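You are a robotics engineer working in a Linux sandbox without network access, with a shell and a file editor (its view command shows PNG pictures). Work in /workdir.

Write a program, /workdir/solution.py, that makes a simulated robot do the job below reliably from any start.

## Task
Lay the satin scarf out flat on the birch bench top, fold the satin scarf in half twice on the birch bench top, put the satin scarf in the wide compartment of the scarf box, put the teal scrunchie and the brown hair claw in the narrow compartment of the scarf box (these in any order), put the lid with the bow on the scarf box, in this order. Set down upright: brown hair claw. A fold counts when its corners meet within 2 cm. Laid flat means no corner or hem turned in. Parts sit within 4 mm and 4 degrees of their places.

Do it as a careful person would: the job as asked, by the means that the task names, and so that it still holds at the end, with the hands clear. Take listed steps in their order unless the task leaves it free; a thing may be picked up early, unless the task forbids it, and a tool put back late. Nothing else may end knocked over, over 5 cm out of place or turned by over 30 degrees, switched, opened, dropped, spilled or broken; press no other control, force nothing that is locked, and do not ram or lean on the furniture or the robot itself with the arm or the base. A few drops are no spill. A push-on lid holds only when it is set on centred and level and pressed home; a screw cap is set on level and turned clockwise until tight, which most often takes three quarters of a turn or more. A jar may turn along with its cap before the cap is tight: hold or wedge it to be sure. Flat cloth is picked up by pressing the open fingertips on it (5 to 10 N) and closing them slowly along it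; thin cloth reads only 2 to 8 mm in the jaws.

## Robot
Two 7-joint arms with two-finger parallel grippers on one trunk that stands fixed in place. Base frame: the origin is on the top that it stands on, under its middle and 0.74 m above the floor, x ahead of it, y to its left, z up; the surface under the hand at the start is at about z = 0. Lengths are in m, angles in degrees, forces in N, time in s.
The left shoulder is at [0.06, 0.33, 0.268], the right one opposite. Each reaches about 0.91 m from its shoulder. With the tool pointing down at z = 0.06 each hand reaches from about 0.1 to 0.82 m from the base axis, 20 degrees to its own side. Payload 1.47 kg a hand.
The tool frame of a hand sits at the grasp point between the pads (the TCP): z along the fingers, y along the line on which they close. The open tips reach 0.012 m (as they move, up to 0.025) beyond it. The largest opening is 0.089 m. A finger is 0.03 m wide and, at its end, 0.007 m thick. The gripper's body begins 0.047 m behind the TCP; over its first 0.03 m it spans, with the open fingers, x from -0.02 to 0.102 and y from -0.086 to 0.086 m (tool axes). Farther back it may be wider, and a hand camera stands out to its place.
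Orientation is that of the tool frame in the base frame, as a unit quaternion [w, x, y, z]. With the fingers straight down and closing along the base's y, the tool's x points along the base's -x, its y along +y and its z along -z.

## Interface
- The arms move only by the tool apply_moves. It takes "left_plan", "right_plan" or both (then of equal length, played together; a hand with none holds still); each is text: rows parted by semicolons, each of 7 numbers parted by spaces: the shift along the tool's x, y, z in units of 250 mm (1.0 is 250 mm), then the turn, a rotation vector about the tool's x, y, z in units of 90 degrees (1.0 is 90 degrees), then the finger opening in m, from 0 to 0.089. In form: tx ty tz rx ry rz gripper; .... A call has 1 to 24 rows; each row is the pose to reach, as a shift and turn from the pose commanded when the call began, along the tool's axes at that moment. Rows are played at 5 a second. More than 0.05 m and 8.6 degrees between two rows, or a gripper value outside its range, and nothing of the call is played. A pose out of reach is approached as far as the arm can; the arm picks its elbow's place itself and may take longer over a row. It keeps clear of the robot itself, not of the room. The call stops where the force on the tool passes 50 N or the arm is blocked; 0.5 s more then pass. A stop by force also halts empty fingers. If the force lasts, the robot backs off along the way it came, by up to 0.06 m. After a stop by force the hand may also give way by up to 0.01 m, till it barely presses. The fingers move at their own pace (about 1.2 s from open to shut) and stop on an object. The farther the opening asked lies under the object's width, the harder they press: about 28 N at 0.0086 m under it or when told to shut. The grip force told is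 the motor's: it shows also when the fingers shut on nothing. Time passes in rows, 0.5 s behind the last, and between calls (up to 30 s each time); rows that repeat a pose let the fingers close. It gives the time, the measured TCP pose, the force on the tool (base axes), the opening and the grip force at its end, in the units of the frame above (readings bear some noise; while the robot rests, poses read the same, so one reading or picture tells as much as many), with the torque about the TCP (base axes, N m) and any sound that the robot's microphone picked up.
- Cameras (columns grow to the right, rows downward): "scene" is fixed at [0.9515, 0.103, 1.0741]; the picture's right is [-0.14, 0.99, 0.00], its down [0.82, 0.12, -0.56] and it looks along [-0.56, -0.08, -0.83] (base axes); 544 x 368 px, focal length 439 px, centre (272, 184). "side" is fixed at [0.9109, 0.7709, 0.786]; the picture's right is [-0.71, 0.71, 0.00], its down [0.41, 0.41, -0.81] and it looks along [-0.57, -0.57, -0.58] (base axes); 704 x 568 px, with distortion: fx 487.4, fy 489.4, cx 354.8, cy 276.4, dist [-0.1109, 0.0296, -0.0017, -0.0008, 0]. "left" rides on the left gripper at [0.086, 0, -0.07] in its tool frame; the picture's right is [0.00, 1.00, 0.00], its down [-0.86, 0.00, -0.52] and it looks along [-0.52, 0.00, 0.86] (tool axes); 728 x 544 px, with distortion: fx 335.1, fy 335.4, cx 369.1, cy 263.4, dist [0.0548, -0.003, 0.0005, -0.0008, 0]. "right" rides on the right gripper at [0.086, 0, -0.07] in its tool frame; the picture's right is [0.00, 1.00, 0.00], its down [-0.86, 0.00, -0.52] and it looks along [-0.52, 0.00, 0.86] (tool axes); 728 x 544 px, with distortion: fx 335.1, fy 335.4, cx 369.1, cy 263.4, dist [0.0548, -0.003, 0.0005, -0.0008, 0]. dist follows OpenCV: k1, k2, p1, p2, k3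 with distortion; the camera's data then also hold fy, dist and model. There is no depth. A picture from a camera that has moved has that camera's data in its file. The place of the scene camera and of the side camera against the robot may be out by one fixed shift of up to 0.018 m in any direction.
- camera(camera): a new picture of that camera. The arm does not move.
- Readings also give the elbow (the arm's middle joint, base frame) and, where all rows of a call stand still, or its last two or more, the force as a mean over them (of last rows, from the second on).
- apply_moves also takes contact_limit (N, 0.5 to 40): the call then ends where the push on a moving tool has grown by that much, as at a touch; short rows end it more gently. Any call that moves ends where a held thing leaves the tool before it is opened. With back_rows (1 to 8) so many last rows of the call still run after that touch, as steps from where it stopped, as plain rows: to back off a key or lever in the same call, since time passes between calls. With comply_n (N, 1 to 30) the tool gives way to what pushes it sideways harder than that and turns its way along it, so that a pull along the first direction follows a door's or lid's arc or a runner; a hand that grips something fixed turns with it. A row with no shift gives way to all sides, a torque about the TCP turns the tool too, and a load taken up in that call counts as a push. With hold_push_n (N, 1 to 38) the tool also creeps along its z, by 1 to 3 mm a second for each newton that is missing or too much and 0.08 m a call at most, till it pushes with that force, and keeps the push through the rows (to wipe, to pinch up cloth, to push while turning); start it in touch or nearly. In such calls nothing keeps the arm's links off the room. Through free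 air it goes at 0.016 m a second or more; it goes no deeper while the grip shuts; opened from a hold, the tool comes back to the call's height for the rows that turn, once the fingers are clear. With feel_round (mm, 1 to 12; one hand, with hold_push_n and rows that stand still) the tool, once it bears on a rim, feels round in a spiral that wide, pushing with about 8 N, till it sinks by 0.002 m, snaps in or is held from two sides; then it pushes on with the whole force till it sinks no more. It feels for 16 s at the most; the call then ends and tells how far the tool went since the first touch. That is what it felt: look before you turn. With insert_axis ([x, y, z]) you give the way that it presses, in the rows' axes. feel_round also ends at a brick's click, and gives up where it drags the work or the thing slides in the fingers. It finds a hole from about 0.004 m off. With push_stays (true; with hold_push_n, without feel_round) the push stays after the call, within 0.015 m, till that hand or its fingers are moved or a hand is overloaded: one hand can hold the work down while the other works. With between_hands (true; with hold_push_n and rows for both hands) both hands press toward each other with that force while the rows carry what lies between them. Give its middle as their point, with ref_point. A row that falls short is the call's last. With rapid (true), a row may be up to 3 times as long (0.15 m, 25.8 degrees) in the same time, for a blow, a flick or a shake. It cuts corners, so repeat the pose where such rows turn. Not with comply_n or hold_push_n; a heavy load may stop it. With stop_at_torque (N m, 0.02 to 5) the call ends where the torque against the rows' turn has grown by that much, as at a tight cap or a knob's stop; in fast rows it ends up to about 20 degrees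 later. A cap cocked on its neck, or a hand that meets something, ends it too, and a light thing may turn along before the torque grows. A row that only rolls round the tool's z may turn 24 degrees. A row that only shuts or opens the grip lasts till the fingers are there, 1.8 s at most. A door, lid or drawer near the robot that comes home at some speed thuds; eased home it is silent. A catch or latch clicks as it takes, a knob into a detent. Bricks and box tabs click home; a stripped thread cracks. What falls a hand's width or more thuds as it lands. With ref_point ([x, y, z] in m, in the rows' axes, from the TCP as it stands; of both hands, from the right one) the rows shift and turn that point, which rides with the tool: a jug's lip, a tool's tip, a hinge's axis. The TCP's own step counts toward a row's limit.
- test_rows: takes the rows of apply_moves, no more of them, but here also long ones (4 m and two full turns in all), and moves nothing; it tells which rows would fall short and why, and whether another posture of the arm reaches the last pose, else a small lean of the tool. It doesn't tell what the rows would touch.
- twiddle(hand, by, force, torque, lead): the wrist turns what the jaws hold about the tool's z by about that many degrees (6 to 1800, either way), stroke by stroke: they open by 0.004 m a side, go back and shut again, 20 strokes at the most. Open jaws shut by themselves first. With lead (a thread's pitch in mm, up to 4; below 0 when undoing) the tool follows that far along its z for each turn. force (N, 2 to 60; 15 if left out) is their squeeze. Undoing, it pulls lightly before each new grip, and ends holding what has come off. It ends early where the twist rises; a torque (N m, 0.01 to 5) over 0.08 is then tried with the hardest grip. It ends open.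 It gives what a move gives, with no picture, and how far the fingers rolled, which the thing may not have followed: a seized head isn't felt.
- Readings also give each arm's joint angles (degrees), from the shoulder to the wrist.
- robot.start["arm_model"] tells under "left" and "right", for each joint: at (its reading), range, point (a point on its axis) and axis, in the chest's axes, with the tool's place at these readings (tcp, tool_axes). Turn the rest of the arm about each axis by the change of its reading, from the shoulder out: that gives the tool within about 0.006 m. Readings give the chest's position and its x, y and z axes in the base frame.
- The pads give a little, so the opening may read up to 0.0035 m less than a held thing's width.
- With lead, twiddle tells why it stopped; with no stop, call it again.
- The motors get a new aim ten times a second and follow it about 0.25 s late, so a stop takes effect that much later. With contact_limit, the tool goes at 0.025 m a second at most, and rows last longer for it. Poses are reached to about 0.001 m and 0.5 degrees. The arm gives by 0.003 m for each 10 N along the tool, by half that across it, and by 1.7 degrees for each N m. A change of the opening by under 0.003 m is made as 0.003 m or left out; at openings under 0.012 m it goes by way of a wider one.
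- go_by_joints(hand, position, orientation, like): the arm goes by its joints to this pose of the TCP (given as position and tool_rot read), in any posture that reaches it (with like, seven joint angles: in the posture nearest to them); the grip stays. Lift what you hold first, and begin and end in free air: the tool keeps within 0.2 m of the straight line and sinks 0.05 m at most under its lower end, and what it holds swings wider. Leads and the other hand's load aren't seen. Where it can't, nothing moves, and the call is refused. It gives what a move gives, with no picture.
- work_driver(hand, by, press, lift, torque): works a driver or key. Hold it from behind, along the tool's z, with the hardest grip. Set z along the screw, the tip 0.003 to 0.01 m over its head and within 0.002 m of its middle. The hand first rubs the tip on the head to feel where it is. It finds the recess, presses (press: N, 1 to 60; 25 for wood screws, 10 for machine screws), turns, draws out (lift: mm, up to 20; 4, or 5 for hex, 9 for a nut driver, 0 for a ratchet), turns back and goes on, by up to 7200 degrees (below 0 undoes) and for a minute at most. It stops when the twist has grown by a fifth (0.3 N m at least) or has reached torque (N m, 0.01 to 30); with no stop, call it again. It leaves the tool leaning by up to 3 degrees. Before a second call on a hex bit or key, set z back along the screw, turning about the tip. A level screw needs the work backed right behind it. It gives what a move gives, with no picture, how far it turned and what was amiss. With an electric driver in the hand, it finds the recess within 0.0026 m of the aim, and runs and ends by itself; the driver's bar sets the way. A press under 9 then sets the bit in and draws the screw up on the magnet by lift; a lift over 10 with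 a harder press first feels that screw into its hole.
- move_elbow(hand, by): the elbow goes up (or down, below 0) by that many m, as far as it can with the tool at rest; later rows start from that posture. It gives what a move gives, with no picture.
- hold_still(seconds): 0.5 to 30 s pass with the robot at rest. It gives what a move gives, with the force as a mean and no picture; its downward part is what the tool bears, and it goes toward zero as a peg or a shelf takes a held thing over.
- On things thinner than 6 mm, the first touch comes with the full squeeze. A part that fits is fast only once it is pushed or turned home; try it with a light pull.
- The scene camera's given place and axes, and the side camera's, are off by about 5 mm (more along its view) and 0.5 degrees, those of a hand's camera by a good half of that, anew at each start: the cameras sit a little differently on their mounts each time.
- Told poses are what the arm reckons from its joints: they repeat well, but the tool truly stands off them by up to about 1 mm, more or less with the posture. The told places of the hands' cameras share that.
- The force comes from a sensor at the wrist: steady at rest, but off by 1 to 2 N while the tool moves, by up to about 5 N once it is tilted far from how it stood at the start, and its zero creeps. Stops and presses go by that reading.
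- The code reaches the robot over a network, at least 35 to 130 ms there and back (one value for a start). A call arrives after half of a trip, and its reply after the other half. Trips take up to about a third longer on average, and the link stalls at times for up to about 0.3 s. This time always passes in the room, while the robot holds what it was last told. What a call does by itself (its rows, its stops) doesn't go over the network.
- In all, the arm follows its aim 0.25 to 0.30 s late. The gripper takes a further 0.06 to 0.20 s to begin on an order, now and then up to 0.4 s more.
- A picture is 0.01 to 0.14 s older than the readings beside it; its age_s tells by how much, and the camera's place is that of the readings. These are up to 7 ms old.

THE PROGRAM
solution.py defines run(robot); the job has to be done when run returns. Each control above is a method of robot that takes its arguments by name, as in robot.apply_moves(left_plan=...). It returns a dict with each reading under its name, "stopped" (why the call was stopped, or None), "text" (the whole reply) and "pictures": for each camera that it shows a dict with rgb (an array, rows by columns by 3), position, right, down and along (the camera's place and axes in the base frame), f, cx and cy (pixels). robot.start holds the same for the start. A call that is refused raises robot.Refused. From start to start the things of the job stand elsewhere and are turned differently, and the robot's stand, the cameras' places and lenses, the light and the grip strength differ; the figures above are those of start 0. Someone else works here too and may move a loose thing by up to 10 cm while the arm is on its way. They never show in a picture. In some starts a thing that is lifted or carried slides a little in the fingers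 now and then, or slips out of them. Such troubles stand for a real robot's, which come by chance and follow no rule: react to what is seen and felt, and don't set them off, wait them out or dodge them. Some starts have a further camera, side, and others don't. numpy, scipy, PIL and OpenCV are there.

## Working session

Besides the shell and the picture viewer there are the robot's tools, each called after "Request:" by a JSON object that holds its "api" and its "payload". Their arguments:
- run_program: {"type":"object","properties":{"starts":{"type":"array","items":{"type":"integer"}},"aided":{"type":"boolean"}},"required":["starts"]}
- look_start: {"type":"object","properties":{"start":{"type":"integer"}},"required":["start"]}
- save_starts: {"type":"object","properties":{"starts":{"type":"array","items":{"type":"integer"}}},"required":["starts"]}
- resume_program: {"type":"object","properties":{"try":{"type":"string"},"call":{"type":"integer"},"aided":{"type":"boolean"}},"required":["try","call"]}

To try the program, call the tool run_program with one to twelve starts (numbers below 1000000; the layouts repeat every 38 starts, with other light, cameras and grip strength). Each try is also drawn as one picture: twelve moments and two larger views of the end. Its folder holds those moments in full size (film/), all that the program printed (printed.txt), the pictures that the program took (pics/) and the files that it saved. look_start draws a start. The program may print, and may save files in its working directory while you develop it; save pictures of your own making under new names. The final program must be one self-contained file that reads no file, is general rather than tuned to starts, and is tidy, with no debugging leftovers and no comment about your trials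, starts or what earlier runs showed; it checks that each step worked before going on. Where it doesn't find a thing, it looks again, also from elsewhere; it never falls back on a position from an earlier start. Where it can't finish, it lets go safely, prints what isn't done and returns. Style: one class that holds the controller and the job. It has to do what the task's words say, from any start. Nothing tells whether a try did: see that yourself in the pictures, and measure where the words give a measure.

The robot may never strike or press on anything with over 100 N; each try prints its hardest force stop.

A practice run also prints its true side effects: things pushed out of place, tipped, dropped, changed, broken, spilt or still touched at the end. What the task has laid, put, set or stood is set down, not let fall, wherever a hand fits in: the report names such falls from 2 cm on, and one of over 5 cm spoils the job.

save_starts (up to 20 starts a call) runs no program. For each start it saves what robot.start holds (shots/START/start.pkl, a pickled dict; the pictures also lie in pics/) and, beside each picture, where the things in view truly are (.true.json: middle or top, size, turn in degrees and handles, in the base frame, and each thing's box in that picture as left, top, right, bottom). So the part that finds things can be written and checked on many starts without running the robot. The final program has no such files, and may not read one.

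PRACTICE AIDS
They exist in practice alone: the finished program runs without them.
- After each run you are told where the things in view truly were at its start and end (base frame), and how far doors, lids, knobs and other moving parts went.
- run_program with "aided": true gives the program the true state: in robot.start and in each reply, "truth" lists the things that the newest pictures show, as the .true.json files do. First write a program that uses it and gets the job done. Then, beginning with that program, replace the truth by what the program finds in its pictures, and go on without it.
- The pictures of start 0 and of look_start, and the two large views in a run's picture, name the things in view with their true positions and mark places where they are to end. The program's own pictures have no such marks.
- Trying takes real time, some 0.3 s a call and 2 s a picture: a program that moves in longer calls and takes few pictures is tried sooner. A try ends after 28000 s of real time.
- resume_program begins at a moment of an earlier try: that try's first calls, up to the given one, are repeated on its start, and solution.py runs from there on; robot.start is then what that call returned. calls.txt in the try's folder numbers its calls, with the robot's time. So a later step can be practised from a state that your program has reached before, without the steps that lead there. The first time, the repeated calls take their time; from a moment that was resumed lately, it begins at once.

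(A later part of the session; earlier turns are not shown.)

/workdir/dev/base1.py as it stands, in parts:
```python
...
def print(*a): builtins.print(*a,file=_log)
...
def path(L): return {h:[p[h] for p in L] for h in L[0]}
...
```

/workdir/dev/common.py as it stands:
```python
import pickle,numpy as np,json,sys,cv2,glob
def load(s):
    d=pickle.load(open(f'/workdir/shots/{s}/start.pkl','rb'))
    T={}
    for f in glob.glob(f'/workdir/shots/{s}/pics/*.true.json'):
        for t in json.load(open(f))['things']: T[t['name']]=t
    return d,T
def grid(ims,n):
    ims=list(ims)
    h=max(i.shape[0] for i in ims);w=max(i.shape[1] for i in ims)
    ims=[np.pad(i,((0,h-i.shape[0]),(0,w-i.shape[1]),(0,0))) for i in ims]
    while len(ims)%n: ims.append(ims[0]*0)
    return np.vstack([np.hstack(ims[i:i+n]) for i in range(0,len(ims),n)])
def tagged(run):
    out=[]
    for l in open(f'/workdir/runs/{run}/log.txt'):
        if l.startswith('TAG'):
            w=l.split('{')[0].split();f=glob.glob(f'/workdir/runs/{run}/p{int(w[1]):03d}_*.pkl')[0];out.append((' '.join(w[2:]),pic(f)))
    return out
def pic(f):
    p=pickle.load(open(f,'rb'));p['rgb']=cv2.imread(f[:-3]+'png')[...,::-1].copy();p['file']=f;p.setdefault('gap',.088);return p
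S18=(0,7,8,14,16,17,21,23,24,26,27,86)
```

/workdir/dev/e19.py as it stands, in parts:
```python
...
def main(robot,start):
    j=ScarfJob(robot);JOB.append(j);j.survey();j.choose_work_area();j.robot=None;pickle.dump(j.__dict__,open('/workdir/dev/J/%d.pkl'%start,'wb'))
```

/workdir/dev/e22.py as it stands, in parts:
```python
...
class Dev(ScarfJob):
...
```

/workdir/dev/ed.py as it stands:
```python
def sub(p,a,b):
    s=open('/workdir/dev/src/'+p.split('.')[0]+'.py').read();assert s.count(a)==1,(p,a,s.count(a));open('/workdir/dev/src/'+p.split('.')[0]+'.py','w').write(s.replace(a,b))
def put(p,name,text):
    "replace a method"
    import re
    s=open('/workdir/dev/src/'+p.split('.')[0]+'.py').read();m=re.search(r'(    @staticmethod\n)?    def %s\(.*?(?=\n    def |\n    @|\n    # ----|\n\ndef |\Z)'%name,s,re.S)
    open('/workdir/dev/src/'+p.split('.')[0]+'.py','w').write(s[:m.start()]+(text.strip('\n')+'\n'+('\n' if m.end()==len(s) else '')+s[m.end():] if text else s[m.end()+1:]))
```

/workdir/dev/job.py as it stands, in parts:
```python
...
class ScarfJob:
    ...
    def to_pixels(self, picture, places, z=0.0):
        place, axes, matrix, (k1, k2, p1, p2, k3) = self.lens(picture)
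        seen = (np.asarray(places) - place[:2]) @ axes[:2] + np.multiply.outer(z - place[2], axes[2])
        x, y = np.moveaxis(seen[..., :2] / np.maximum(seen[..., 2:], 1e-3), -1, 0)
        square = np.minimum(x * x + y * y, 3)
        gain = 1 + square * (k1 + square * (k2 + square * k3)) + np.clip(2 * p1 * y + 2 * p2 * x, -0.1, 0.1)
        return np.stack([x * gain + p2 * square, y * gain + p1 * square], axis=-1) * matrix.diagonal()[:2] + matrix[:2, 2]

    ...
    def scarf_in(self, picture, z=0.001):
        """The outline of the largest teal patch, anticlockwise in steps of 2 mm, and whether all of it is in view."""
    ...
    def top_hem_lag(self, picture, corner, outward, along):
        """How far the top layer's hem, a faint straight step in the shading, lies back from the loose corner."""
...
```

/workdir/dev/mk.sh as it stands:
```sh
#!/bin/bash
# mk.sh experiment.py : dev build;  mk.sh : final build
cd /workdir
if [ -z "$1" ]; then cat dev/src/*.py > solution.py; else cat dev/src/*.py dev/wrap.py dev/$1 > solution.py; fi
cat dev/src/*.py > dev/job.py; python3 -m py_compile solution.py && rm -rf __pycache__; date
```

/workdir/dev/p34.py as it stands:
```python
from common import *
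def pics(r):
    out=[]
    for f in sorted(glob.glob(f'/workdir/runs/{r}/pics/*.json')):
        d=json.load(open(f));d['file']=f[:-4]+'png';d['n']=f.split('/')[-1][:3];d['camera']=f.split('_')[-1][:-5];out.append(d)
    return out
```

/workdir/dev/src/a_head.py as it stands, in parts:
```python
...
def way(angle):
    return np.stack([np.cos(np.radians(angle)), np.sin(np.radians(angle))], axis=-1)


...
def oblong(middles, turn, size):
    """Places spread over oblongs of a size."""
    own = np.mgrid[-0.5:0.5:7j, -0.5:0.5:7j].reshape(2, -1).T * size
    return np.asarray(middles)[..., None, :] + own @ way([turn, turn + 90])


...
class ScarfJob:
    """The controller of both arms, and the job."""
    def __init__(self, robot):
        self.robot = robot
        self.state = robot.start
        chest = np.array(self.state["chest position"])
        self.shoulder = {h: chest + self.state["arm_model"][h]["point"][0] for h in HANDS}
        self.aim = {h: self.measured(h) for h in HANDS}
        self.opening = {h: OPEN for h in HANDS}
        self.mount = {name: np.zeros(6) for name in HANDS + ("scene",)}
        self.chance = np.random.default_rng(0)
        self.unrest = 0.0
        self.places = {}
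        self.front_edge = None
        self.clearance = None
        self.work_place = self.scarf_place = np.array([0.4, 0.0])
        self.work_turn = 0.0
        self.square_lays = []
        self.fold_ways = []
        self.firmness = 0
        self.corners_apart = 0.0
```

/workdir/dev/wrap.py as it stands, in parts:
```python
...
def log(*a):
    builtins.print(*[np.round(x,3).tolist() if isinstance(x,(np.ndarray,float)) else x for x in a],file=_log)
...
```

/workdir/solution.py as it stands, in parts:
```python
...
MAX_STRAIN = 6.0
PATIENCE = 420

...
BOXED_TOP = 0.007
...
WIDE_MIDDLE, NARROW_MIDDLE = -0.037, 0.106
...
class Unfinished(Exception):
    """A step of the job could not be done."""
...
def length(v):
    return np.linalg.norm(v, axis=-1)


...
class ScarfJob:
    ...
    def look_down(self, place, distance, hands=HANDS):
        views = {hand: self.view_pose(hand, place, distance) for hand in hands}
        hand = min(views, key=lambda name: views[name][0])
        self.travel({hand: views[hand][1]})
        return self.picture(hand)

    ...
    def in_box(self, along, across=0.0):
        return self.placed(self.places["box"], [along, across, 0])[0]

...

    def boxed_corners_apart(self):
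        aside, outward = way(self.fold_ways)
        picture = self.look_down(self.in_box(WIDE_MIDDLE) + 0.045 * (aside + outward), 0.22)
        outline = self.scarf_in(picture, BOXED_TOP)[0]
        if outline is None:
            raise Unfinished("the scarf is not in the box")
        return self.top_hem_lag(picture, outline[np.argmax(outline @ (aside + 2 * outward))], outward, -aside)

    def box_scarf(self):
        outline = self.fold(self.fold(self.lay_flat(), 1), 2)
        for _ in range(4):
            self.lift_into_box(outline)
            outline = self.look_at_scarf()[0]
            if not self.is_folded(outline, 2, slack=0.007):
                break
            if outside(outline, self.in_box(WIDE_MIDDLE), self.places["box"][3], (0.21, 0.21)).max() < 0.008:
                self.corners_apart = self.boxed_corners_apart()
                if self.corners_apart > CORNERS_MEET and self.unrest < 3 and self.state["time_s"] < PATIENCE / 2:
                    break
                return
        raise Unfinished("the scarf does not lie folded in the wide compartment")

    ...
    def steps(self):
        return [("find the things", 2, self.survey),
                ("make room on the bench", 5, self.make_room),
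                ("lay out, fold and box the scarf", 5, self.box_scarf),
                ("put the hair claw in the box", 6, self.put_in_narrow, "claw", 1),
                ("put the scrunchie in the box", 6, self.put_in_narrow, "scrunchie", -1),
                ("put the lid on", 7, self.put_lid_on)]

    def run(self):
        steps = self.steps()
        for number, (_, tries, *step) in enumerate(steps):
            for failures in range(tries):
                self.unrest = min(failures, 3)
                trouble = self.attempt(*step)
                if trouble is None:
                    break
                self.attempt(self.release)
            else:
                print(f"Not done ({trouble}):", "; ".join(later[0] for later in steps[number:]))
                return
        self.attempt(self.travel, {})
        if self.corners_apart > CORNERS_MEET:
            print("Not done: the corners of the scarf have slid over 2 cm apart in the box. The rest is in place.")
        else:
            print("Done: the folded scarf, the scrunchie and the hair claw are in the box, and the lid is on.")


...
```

View /tmp/ab.png

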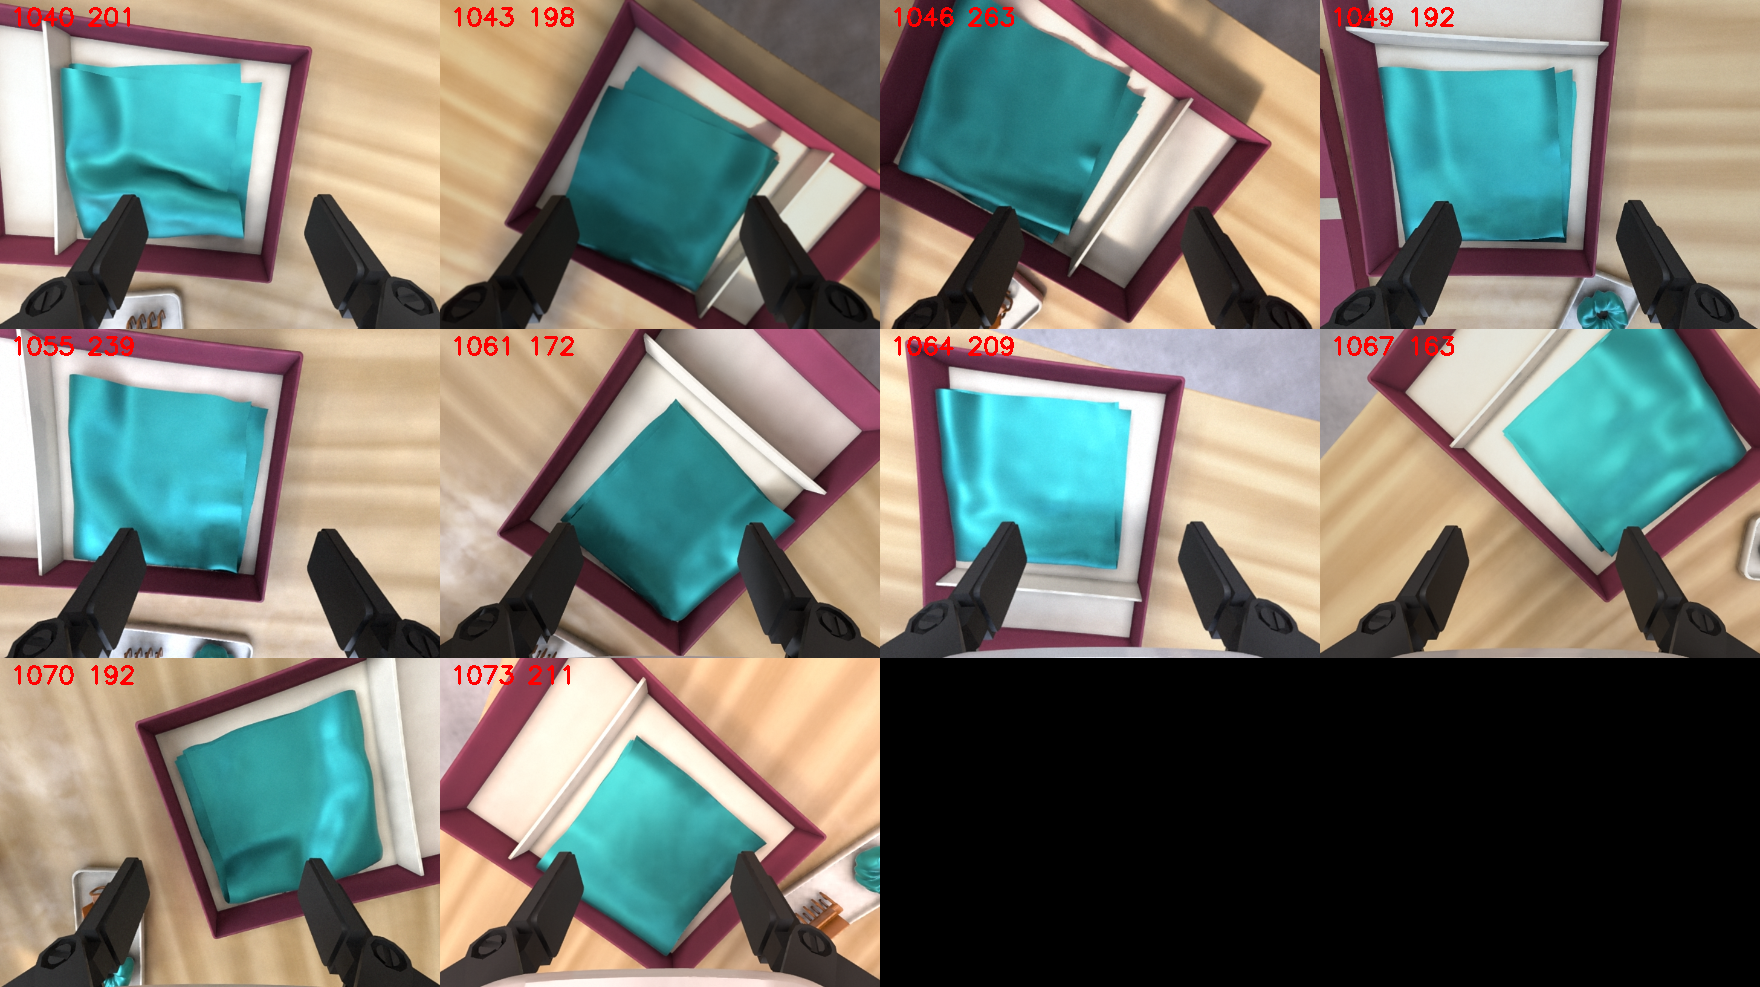

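View /tmp/ac.png

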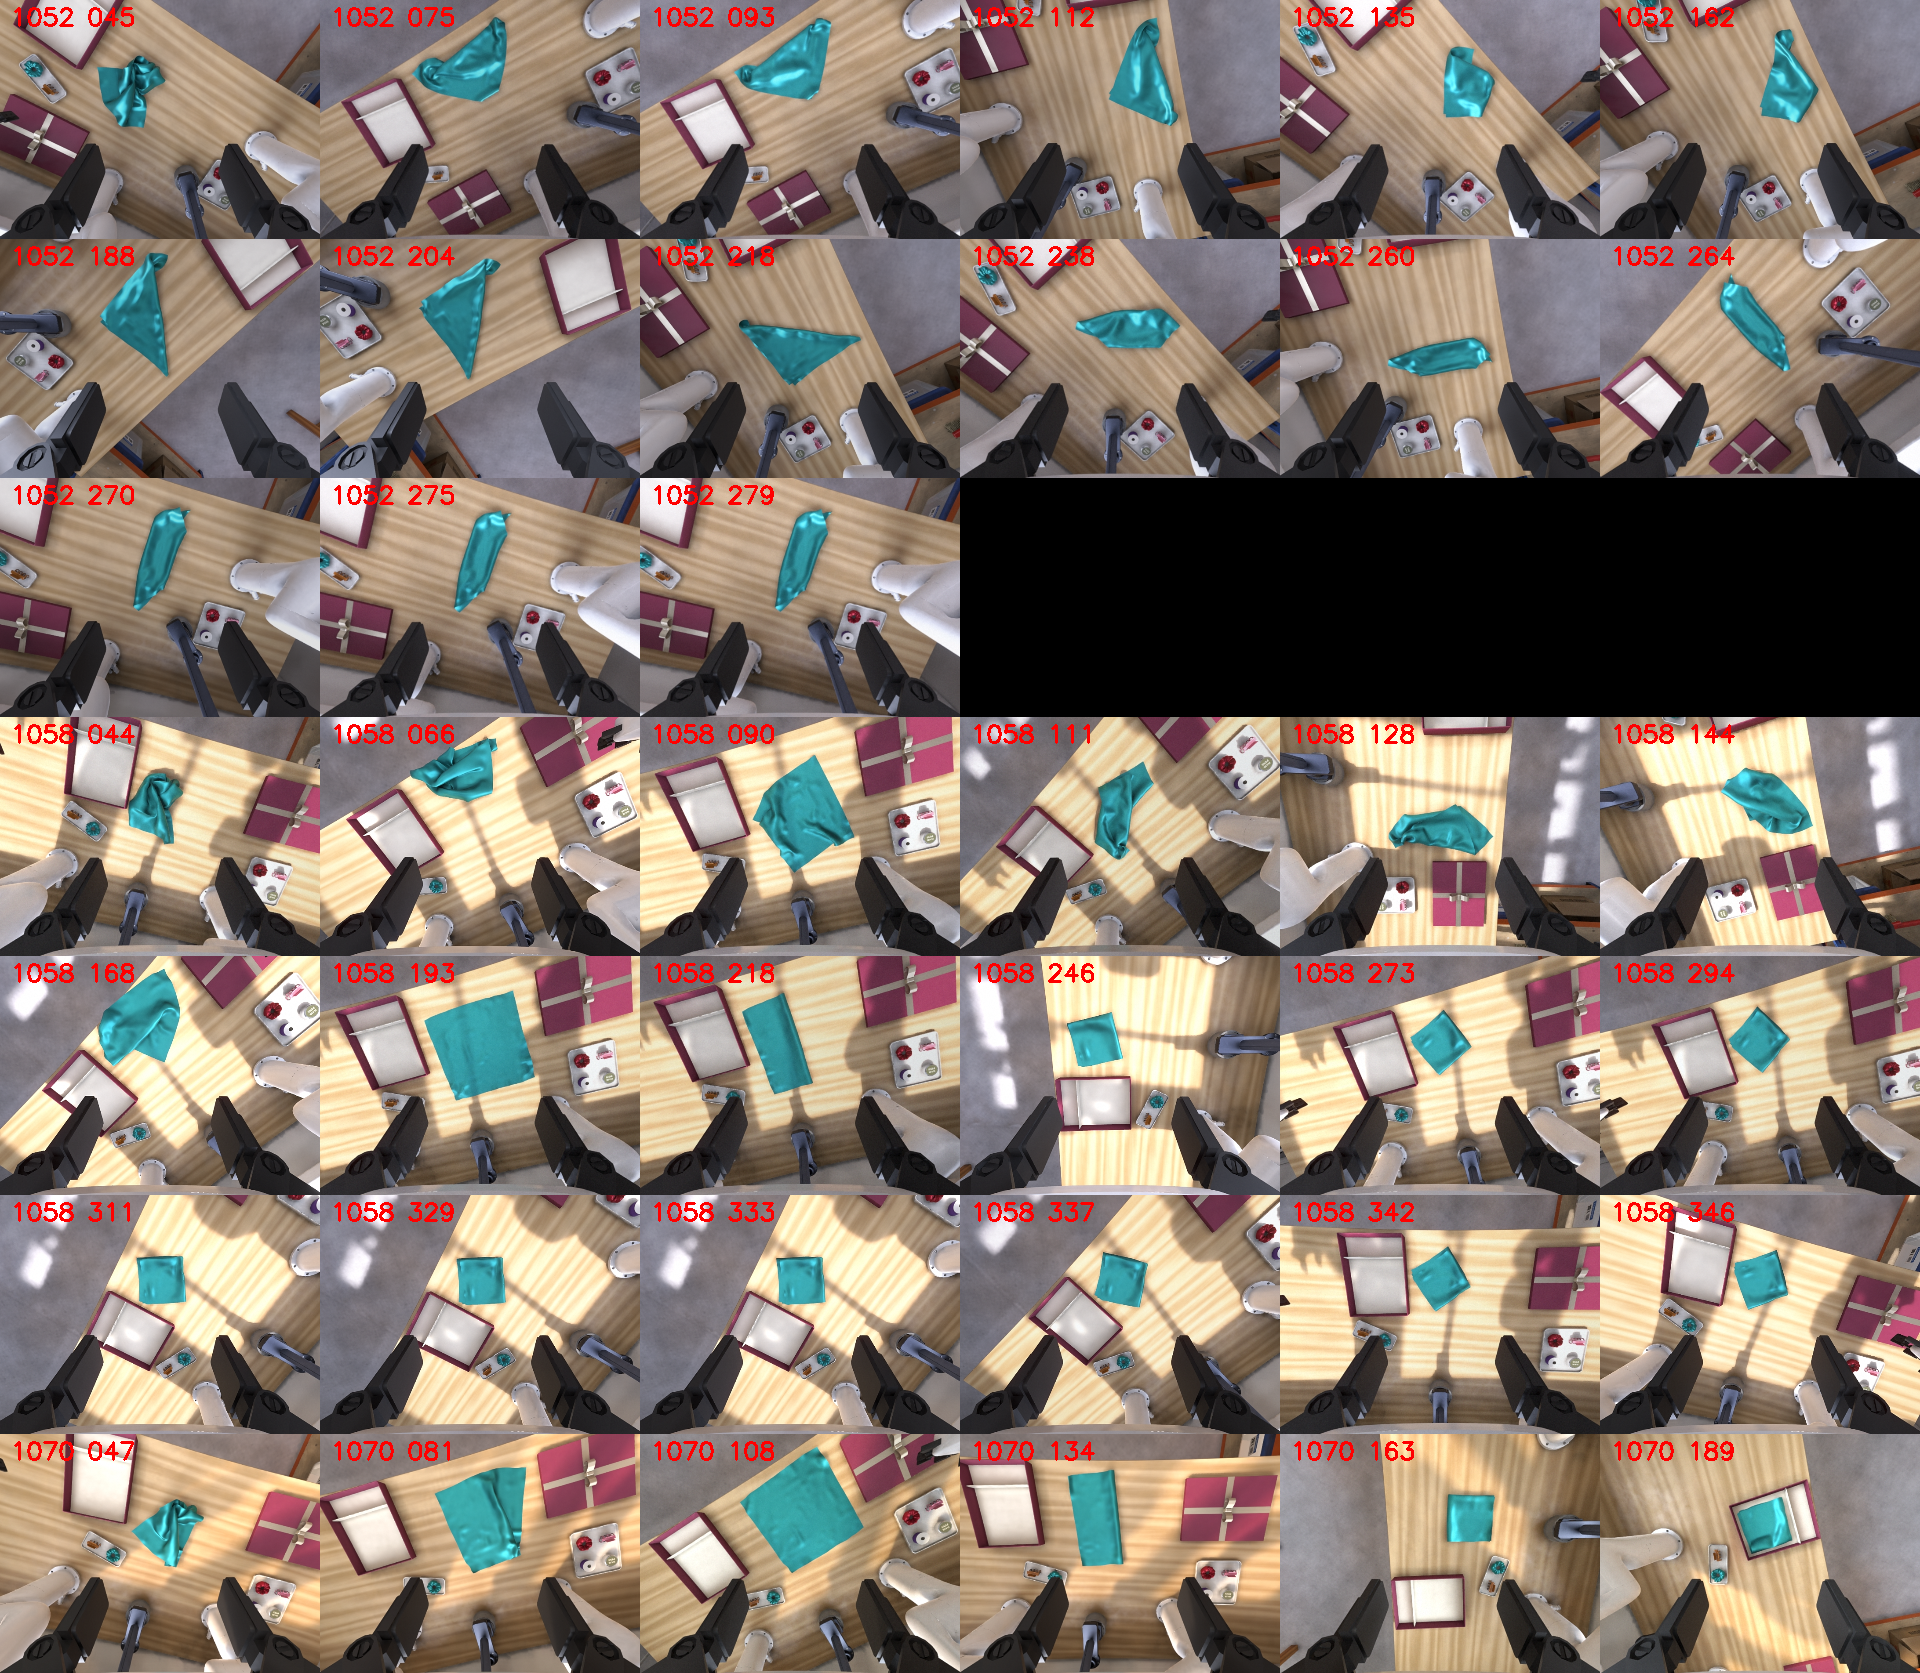

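```bash
cd /workdir/dev; cat > /tmp/lag.py <<'E'
import sys;sys.path.insert(0,'/workdir/dev');sys.dont_write_bytecode=True
from p34 import *
import cv2,itertools,pickle,types,job as m
d,T=load(0);J=m.ScarfJob(types.SimpleNamespace(start=d))
C={1040:[[0.611,0.065,0.006],[0.585,0.072,0.011],[0.586,0.048,0.01],[0.611,0.058,0.009]],
1043:[[0.779,0.177,0.005],[0.772,0.186,0.005],[0.772,0.203,0.004],[0.781,0.17,0.008]],
1046:[[0.546,0.176,0.007],[0.553,0.177,0.014],[0.561,0.2,0.015],[0.538,0.174,0.005]],
1049:[[0.577,0.188,0.004],[0.601,0.196,0.018],[0.588,0.185,0.013],[0.58,0.191,0.006]],
1055:[[0.532,0.072,0.018],[0.535,0.078,0.009],[0.528,0.074,0.007],[0.539,0.086,0.013]],
1061:[[0.523,0.329,0.009],[0.521,0.337,0.004],[0.527,0.336,0.005],[0.522,0.333,0.009]],
1064:[[0.623,0.173,0.006],[0.62,0.155,0.006],[0.618,0.158,0.004],[0.625,0.169,0.004]],
1067:[[0.538,0.389,0.01],[0.544,0.39,0.004],[0.544,0.392,0.005],[0.54,0.394,0.008]],
1070:[[0.357,0.374,0.008],[0.37,0.379,0.009],[0.368,0.382,0.005],[0.36,0.377,0.007]],
1073:[[0.52,0.219,0.005],[0.514,0.217,0.017],[0.515,0.213,0.014],[0.517,0.218,0.008]]}
N=dict(zip(C,(201,198,263,192,239,172,209,163,192,211)));Y=dict(zip(C,(144,-47,-2,43,174,96,-81,90,93,80)))
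cases=[]
for k in C:
    p=[p for p in pics(f'035_start{k}') if int(p['n'])==N[k]][0];p['rgb']=cv2.imread(p['file'])[...,::-1];cases.append((k,p,np.array(C[k]),Y[k]))
for r in sorted(glob.glob('/workdir/runs/03[23]_*')):
    for l in open(r+'/log.txt'):
        if l.startswith('TAG') and l.split()[2]=='box':
            f=glob.glob(f'{r}/p{int(l.split()[1]):03d}_*.pkl')
            if f:
                p=pickle.load(open(f[0],'rb'));p['rgb']=cv2.imread(f[0][:-3]+'png')[...,::-1]
                cases.append((r[-12:],p,np.array(p['truth']['satin scarf']['own_corners']),p['truth']['scarf box']['yaw']))
out=[]
for k,p,c,y in cases:
    o=J.scarf_in(p,m.BOXED_TOP)[0]
    if o is None: continue
    A=m.way([y,y+90]);A*=np.sign(A@(c[:,:2].mean(0)-o.mean(0)))[:,None]
    L=[J.top_hem_lag(p,o[np.argmax(o@(a+2*b))],b,-a)*1e3 for a,b in (A,A[::-1])]
    sp=lambda c:1e3*max(np.linalg.norm(a-b) for a,b in itertools.combinations(c,2))
    out.append((round(sp(c)),round(sp(c[:,:2])),str(k),np.round(np.ptp(c[:,:2]@A[::-1].T,axis=0)*1e3).tolist(),np.round(L).tolist(),round(np.hypot(*L))))
for x in sorted(out): print(*x)
E
timeout 100 python3 /tmp/lag.py; for d in ../runs/032_start78[147]; do grep -a -A3000 "ERR box False" $d/log.txt | grep -a -o "stops so far.*\|^SHAKE\|^flat.*" | uniq | tr '\n' ';' | cut -c1-400; echo; done
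python3 - <<'E'
import sys;sys.path.insert(0,'/workdir/dev');sys.dont_write_bytecode=True
from p34 import *
import cv2,types,job as m
d,T=load(0);J=m.ScarfJob(types.SimpleNamespace(start=d));ims=[]
for p in pics('035_start1070'):
    if p['camera'] in m.HANDS and p['position'][2]>0.27 and int(p['n'])<112:
        im=cv2.imread(p['file']);p['rgb']=im
        px=J.to_pixels(p,np.array([[0.49,0.28]]),0.04)[0]
        if not(0<px[0]<728 and 0<px[1]<500): continue
        for c,col in (((0.488,0.25),(0,255,255)),((0.49,0.305),(0,255,0))):
            cv2.polylines(im,[np.int32(J.to_pixels(p,m.oblong(np.array(c),93,(.216,.29))[[0,42,48,6]],0.042))],True,col,2)
        im=cv2.resize(im,(400,299));cv2.putText(im,p['n'],(10,25),0,.8,(0,0,255),2);ims.append(im)
while len(ims)%4: ims.append(ims[0]*0)
cv2.imwrite('/tmp/ab.png',np.vstack([np.hstack(ims[i:i+4]) for i in range(0,len(ims),4)]))
E
```

```text
stops so far: 2, the hardest at 59 N;flat? 0.23;stops so far: 2, the hardest at 59 N;SHAKE;stops so far: 2, the hardest at 59 N;flat? 0.41;stops so far: 2, the hardest at 59 N;stops so far: 2, the hardest at 59 N / stopped in row 3 (right hand): the force on the tool changed by as much as was asked; the commanded pose now lies on the row's line, as far along as the tool got;stops so far: 2, the ha

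stops so far: 7, the hardest at 57 N;flat? 0.25;stops so far: 7, the hardest at 57 N;SHAKE;stops so far: 7, the hardest at 57 N;flat? 0.59;stops so far: 7, the hardest at 57 N;stops so far: 7, the hardest at 57 N / stopped in row 7 (right hand): the force on the tool changed by as much as was asked; the commanded pose now lies on the row's line, as far along as the tool got;stops so far: 7, the ha

flat? 0.26;SHAKE;flat? 0.6;flat? 0.68;flat? 0.96;flat? 0.98;

Traceback (most recent call last):
  File "/tmp/lag.py", line 28, in <module>
    o=J.scarf_in(p,m.BOXED_TOP)[0]
      ~~~~~~~~~~^^^^^^^^^^^^^^^
  File "/workdir/dev/job.py", line 724, in scarf_in
    patches = [patch for patch in patches if self.behind_edge(patch[0].mean(axis=0)) > 0]
                                             ~~~~~~~~~~~~~~~~^^^^^^^^^^^^^^^^^^^^^^^
  File "/workdir/dev/job.py", line 650, in behind_edge
    outward, offset = self.front_edge
    ^^^^^^^^^^^^^^^
TypeError: cannot unpack non-iterable NoneType object
```

View /tmp/ab.png

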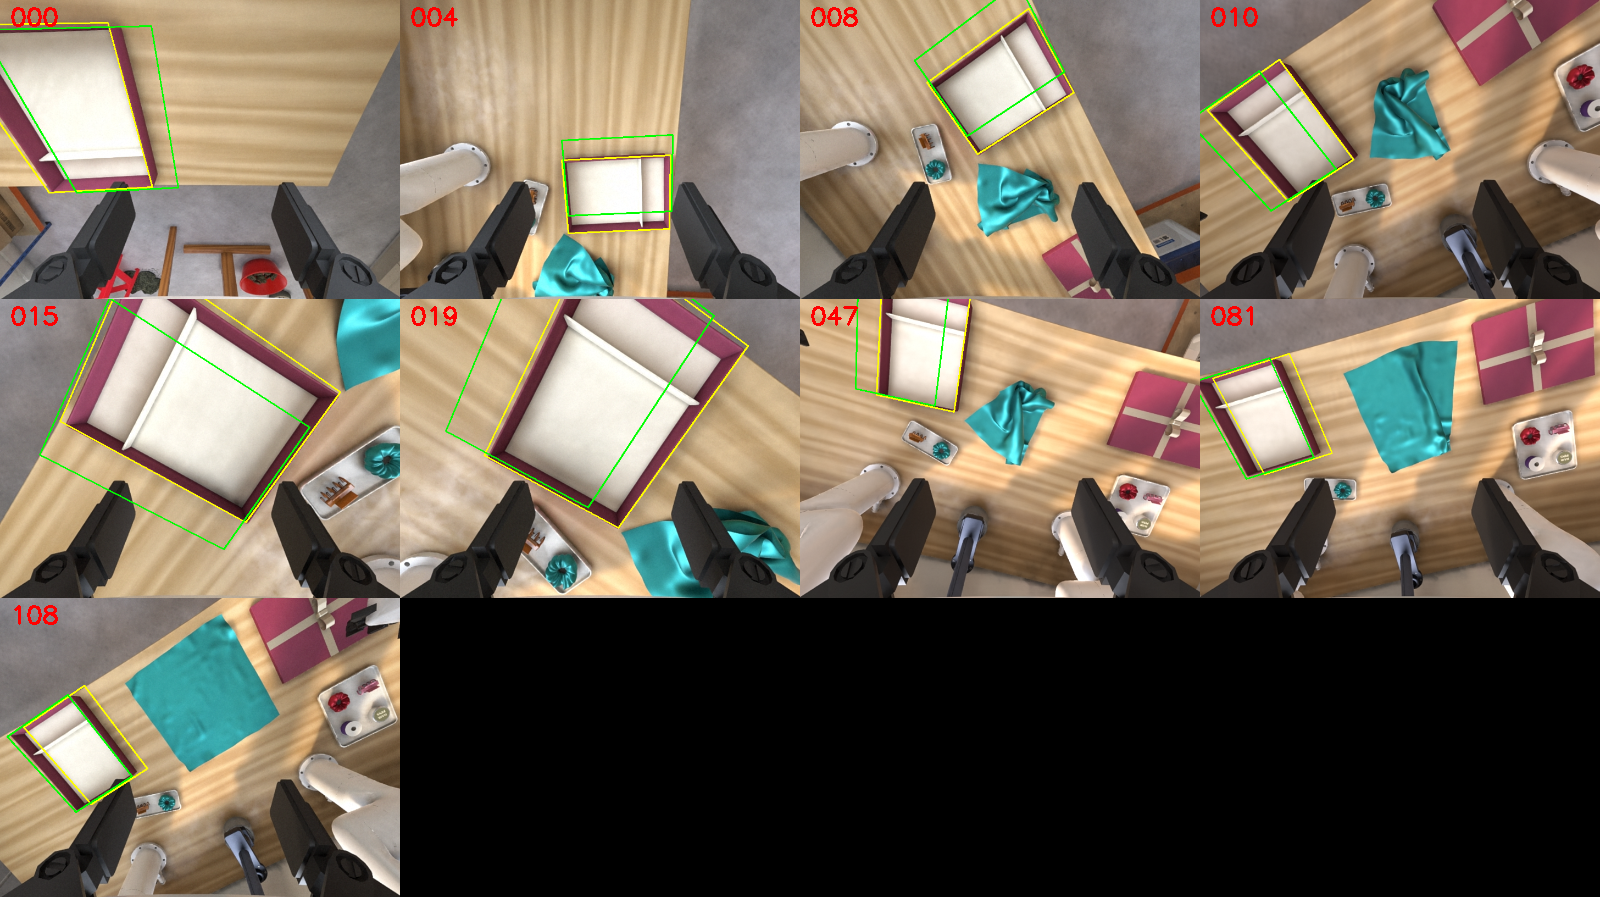

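```bash
cd /workdir/dev; sed -i 's/J=m.ScarfJob(types.SimpleNamespace(start=d))/J=m.ScarfJob(types.SimpleNamespace(start=d));J.behind_edge=lambda p:1/' /tmp/lag.py; timeout 100 python3 /tmp/lag.py; grep -n "def scarf_in" -A22 src/e_scarf.py; grep -n "def look_at_scarf" -A28 src/e_scarf.py
```

```text
3:    def scarf_in(self, picture, z=0.001):
4-        """The outline of the largest teal patch, anticlockwise in steps of 2 mm, and whether all of it is in view."""
5-        mask = np.uint8(self.teal(picture))
6-        if "scrunchie" in self.places:
7-            ring = self.places["scrunchie"][:2] + 0.034 * way(np.arange(0, 360, 20))
8-            pixels = np.vstack([self.to_pixels(picture, ring, z) for z in (0.005, 0.022)])
9-            cv2.fillConvexPoly(mask, cv2.convexHull(np.int32(np.clip(pixels, -999, 9999))), 0)
10-        patches = [(self.on_level(picture, blob, z), blob) for blob in self.blobs(mask)]
11-        patches = [patch for patch in patches if self.behind_edge(patch[0].mean(axis=0)) > 0]
12-        outline, blob = max(patches, key=lambda patch: self.area(patch[0]), default=(None, None))
13-        if outline is None or self.area(outline) < 0.008:
14-            return None, False
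15-        if cv2.contourArea(outline.astype(np.float32), oriented=True) < 0:
16-            outline = outline[::-1]
17-        outline = ndimage.gaussian_filter1d(outline, 1.0, axis=0, mode="wrap")
18-        outline = np.vstack([outline, outline[0]])
19-        run = np.r_[0, np.cumsum(length(np.diff(outline, axis=0)))]
20-        outline = np.column_stack([np.interp(np.arange(0, run[-1], 0.002), run, axis) for axis in outline.T])
21-        return outline, self.in_clear_view(picture, blob).all()
22-
23-    def look_at_scarf(self):
24-        for _ in range(4):
25-            picture = self.look_down(self.scarf_place, 0.59)
23:    def look_at_scarf(self):
24-        for _ in range(4):
25-            picture = self.look_down(self.scarf_place, 0.59)
26-            outline, whole = self.scarf_in(picture)
27-            if outline is None:
28-                self.travel({})
29-                picture = self.picture("scene")
30-                outline = self.scarf_in(picture)[0]
31-            if outline is not None:
32-                self.scarf_place = np.array(cv2.minEnclosingCircle(outline.astype(np.float32))[0])
33-            if whole:
34-                break
35-        if outline is None:
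36-            raise Unfinished("the scarf is nowhere to be seen")
37-        self.spot("box", picture)
38-        return outline, picture
39-
40-    def tips_of(self, outline, picture):
41-        """The outline's points as (doubt, index, place, way inward); a bare corner of one layer has little doubt."""
42-        def angles(span):
43-            ahead, behind = np.roll(outline, -span, axis=0) - outline, np.roll(outline, span, axis=0) - outline
44-            return np.degrees(np.arctan2(cross(ahead, behind), dot(ahead, behind))) % 360
45-
46-        close, middle, wide = angles(4), angles(9), angles(20)
47-        shade = np.log(self.channels(picture, 0.8)[1] + 10)
48-        creases = np.hypot(*np.gradient(shade))
49-        tips = []
50-        for index in np.flatnonzero((close == ndimage.minimum_filter1d(close, 11, mode="wrap")) & (middle < 150)):
51-            around = np.roll(outline, -index, axis=0) - outline[index]
Traceback (most recent call last):
  File "/tmp/lag.py", line 28, in <module>
    o=J.scarf_in(p,m.BOXED_TOP)[0]
      ~~~~~~~~~~^^^^^^^^^^^^^^^
  File "/workdir/dev/job.py", line 734, in scarf_in
    return outline, self.in_clear_view(picture, blob).all()
                    ~~~~~~~~~~~~~~~~~~^^^^^^^^^^^^^^^
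  File "/workdir/dev/job.py", line 428, in in_clear_view
    x, y, gap = pixels[..., 0], pixels[..., 1], picture["gap"]
                                                ~~~~~~~^^^^^^^
KeyError: 'gap'
```

```bash
cd /workdir/dev; sed -i "s/^    o=J.scarf_in/    p['gap']=p.get('gap') or 0.088\n    o=J.scarf_in/" /tmp/lag.py; timeout 100 python3 /tmp/lag.py
```

```text
8 8 032_start771 [7.0, 7.0] [6.0, 0.0] 6
9 7 1067 [6.0, 5.0] [7.0, 7.0] 10
10 7 033_start771 [6.0, 6.0] [8.0, 0.0] 8
10 8 1061 [6.0, 8.0] [5.0, 8.0] 9
10 10 033_start791 [6.0, 9.0] [7.0, 0.0] 7
13 8 032_start784 [6.0, 7.0] [0.0, 9.0] 9
14 8 1073 [6.0, 7.0] [0.0, 4.0] 4
14 14 1070 [13.0, 7.0] [15.0, 6.0] 16
17 16 1055 [15.0, 10.0] [21.0, 0.0] 21
18 18 1064 [9.0, 17.0] [0.0, 0.0] 0
20 20 033_start768 [8.0, 19.0] [0.0, 18.0] 18
21 19 032_start784 [17.0, 11.0] [12.0, 16.0] 20
22 11 032_start764 [6.0, 10.0] [7.0, 12.0] 14
22 18 032_start760 [18.0, 9.0] [5.0, 9.0] 10
23 22 032_start787 [22.0, 14.0] [0.0, 1.0] 1
23 23 032_start768 [6.0, 22.0] [0.0, 24.0] 24
24 21 032_start773 [20.0, 6.0] [22.0, 0.0] 22
25 25 033_start764 [12.0, 24.0] [0.0, 25.0] 25
25 25 033_start773 [24.0, 7.0] [20.0, 0.0] 20
25 25 033_start787 [7.0, 24.0] [0.0, 27.0] 27
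29 25 1049 [11.0, 23.0] [0.0, 18.0] 18
29 29 032_start784 [28.0, 15.0] [0.0, 40.0] 40
30 30 1040 [28.0, 29.0] [21.0, 16.0] 26
32 32 033_start781 [27.0, 16.0] [30.0, 11.0] 32
33 31 032_start791 [29.0, 12.0] [29.0, 0.0] 29
34 34 033_start777 [29.0, 17.0] [22.0, 0.0] 22
34 34 1043 [16.0, 30.0] [0.0, 28.0] 28
36 35 1046 [27.0, 22.0] [40.0, 0.0] 40
39 35 033_start774 [32.0, 19.0] [25.0, 0.0] 25
53 53 032_start781 [13.0, 51.0] [0.0, 6.0] 6
```

```bash
cd /workdir/dev; python3 - <<'E'
from ed import *
sub('a_head','PATIENCE = 420','PATIENCE = 2400')
put('g_fold','boxed_corners_apart','''
    def boxed_corners_apart(self):
        """How far the loose corners of the boxed scarf lie apart, with a margin for what the camera may miss."""
        ways = way(self.fold_ways)
        picture = self.look_down(self.in_box(WIDE_MIDDLE) + 0.045 * ways.sum(axis=0), 0.22)
        outline = self.scarf_in(picture, BOXED_TOP)[0]
        if outline is None:
            raise Unfinished("the scarf is not in the box")
        lags = [self.top_hem_lag(picture, outline[np.argmax(outline @ (aside + 2 * outward))], outward, -aside)
                for aside, outward in (ways, ways[::-1])]
        return length(lags) + 0.003
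''')
sub('g_fold',' and self.unrest < 3','')
sub('h_job','("lay out, fold and box the scarf", 5,','("lay out, fold and box the scarf", 8,')
sub('h_job','the corners of the scarf have slid over 2 cm apart in the box.','the corners of the scarf have slid apart in the box.')
open('e23.py','w').write(open('e22.py').read()+'''
_n=[0]
def _apart(s):
    r=ScarfJob.boxed_corners_apart(s);_n[0]+=1;log('NOTE apart',float(r));return .03 if _n[0]==1 else r
Dev.boxed_corners_apart=_apart
''')
E
./mk.sh e23.py; for s in 0 14; do (FAKE=1 timeout 90 python3 fake.py $s 2>&1 | tail -1 | cut -c1-200; grep -a "^CRASH\|^STEP\|^END\|^SHAKE\|^NOTE apart\|Error" /tmp/999_start$s/log.txt | tr '\n' ';'; echo) > /tmp/f$s.txt & done; wait; cat /tmp/f0.txt /tmp/f14.txt; ./mk.sh; cp ../solution.py final_036.py; diff final_035.py ../solution.py; python3 - <<'E'
import ast,re
s=open('/workdir/solution.py').read();t=ast.parse(s)
names=[n.name for n in ast.walk(t) if isinstance(n,(ast.FunctionDef,ast.ClassDef))]+[x.id for n in t.body if isinstance(n,ast.Assign) for g in n.targets for x in ast.walk(g) if isinstance(x,ast.Name)]
print('unused:',[n for n in names if len(re.findall(r'\b'+n+r'\b',s))<2 and n!='__init__'])
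print('lines',s.count('\n'),'classes',[n.name for n in t.body if isinstance(n,ast.ClassDef)])
for i,l in enumerate(s.split('\n'),1):
    if re.search(r'\bopen\(|imread|imwrite|pickle|truth|print\(|#|^import|^from',l): print(i,l[:150])
E
```

```text
Done: the folded scarf, the scrunchie and the hair claw are in the box, and the lid is on.
STEP survey None t=15;STEP make_room None t=30;NOTE apart 0.003;STEP box_scarf the scarf does not lie folded in the wide compartment t=152;SHAKE;NOTE apart 0.003;STEP box_scarf None t=273;STEP put_in_narrow None t=294;STEP put_in_narrow None t=319;STEP put_lid_on None t=350;END t=351 wall=14;
Done: the folded scarf, the scrunchie and the hair claw are in the box, and the lid is on.
STEP survey None t=16;STEP make_room None t=36;NOTE apart 0.003;STEP box_scarf the scarf does not lie folded in the wide compartment t=157;SHAKE;NOTE apart 0.003;STEP box_scarf None t=274;STEP put_in_narrow None t=297;STEP put_in_narrow None t=318;STEP put_lid_on None t=342;END t=344 wall=12;
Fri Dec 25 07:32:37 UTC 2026
34c34
< PATIENCE = 420
---
> PATIENCE = 2400
1265,1266c1265,1267
<         aside, outward = way(self.fold_ways)
<         picture = self.look_down(self.in_box(WIDE_MIDDLE) + 0.045 * (aside + outward), 0.22)
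---
>         """How far the loose corners of the boxed scarf lie apart, with a margin for what the camera may miss."""
>         ways = way(self.fold_ways)
>         picture = self.look_down(self.in_box(WIDE_MIDDLE) + 0.045 * ways.sum(axis=0), 0.22)
1270c1271,1273
<         return self.top_hem_lag(picture, outline[np.argmax(outline @ (aside + 2 * outward))], outward, -aside)
---
>         lags = [self.top_hem_lag(picture, outline[np.argmax(outline @ (aside + 2 * outward))], outward, -aside)
>                 for aside, outward in (ways, ways[::-1])]
>         return length(lags) + 0.003
1281c1284
<                 if self.corners_apart > CORNERS_MEET and self.unrest < 3 and self.state["time_s"] < PATIENCE / 2:
---
>                 if self.corners_apart > CORNERS_MEET and self.state["time_s"] < PATIENCE / 2:
1461c1464
<                 ("lay out, fold and box the scarf", 5, self.box_scarf),
---
>                 ("lay out, fold and box the scarf", 8, self.box_scarf),
1480c1483
<             print("Not done: the corners of the scarf have slid over 2 cm apart in the box. The rest is in place.")
---
>             print("Not done: the corners of the scarf have slid apart in the box. The rest is in place.")
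unused: []
lines 1489 classes ['Unfinished', 'ScarfJob']
6 import itertools
7 from collections import namedtuple
9 import cv2
10 import numpy as np
11 from scipy import ndimage
12 from scipy.optimize import least_squares
13 from scipy.spatial.transform import Rotation
19 # The robot
36 # The things
61 # The bench and its map
66 # How hanging cloth is laid: where the grips end, the way they go, by how much the cloth is turned on the way,
67 # how far it hangs, how high it is carried, how high the surface lies, how the hands lean at the end,
68 # and how far the cloth is dragged so that its hems trail.
161     # ---- The arms' geometry
267     # ---- Moving
391     # ---- Seeing
491     # ---- The box and its lid. A thing's pose is like a hand's, with the middle of its foot for a place.
598     # ---- Finding things
646     # ---- The bench
714     # ---- The scarf as it lies
790     # ---- Handling cloth. A grip is a place and the way along the jaws that points into the cloth.
964     # ---- Laying the scarf flat
1055     # ---- Folding. Both hands plough up one edge at its ends and bring it over to the opposite edge.
1187     # ---- The folded scarf goes into the box, hanging from the middle of its last crease.
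1289     # ---- Carrying the claw, the scrunchie and the lid
1352     # ---- The lid
1443     # ---- The job
1479                 print(f"Not done ({trouble}):", "; ".join(later[0] for later in steps[number:]))
1483             print("Not done: the corners of the scarf have slid apart in the box. The rest is in place.")
1485             print("Done: the folded scarf, the scrunchie and the hair claw are in the box, and the lid is on.")
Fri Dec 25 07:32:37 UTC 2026
```

```bash
cd /workdir/dev; python3 -B - <<'E'
from p34 import *
import cv2
rows=[]
for k in (1055,1061,1064,1067,1070,1073):
    ps=[p for p in pics(f'035_start{k}') if p['camera'] in('left','right')];z=[p['position'][2] for p in ps]
    first=min(i for i in range(len(ps)-2) if z[i]>.55 and .13<z[i+1]<.2 and .13<z[i+2]<.2)
    box=max(i for i in range(len(ps)-1) if z[i]>.57 and .17<z[i+1]<.26)
    over=[i for i in range(first,box) if z[i]>.55]
    row=[]
    for i in (first,over[1],over[-1],len(ps)-1):
        im=cv2.imread(ps[i]['file'])
        if i in over: im=im[30:390,120:600]
        im=cv2.resize(im,(400,300));cv2.putText(im,f'{k} {ps[i]["n"]}',(10,25),0,.8,(0,0,255),2);row.append(im)
    rows.append(np.hstack(row))
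cv2.imwrite('/tmp/ab.png',np.vstack(rows))
E
cmp final_036.py ../solution.py && echo same
```

```text
same
```

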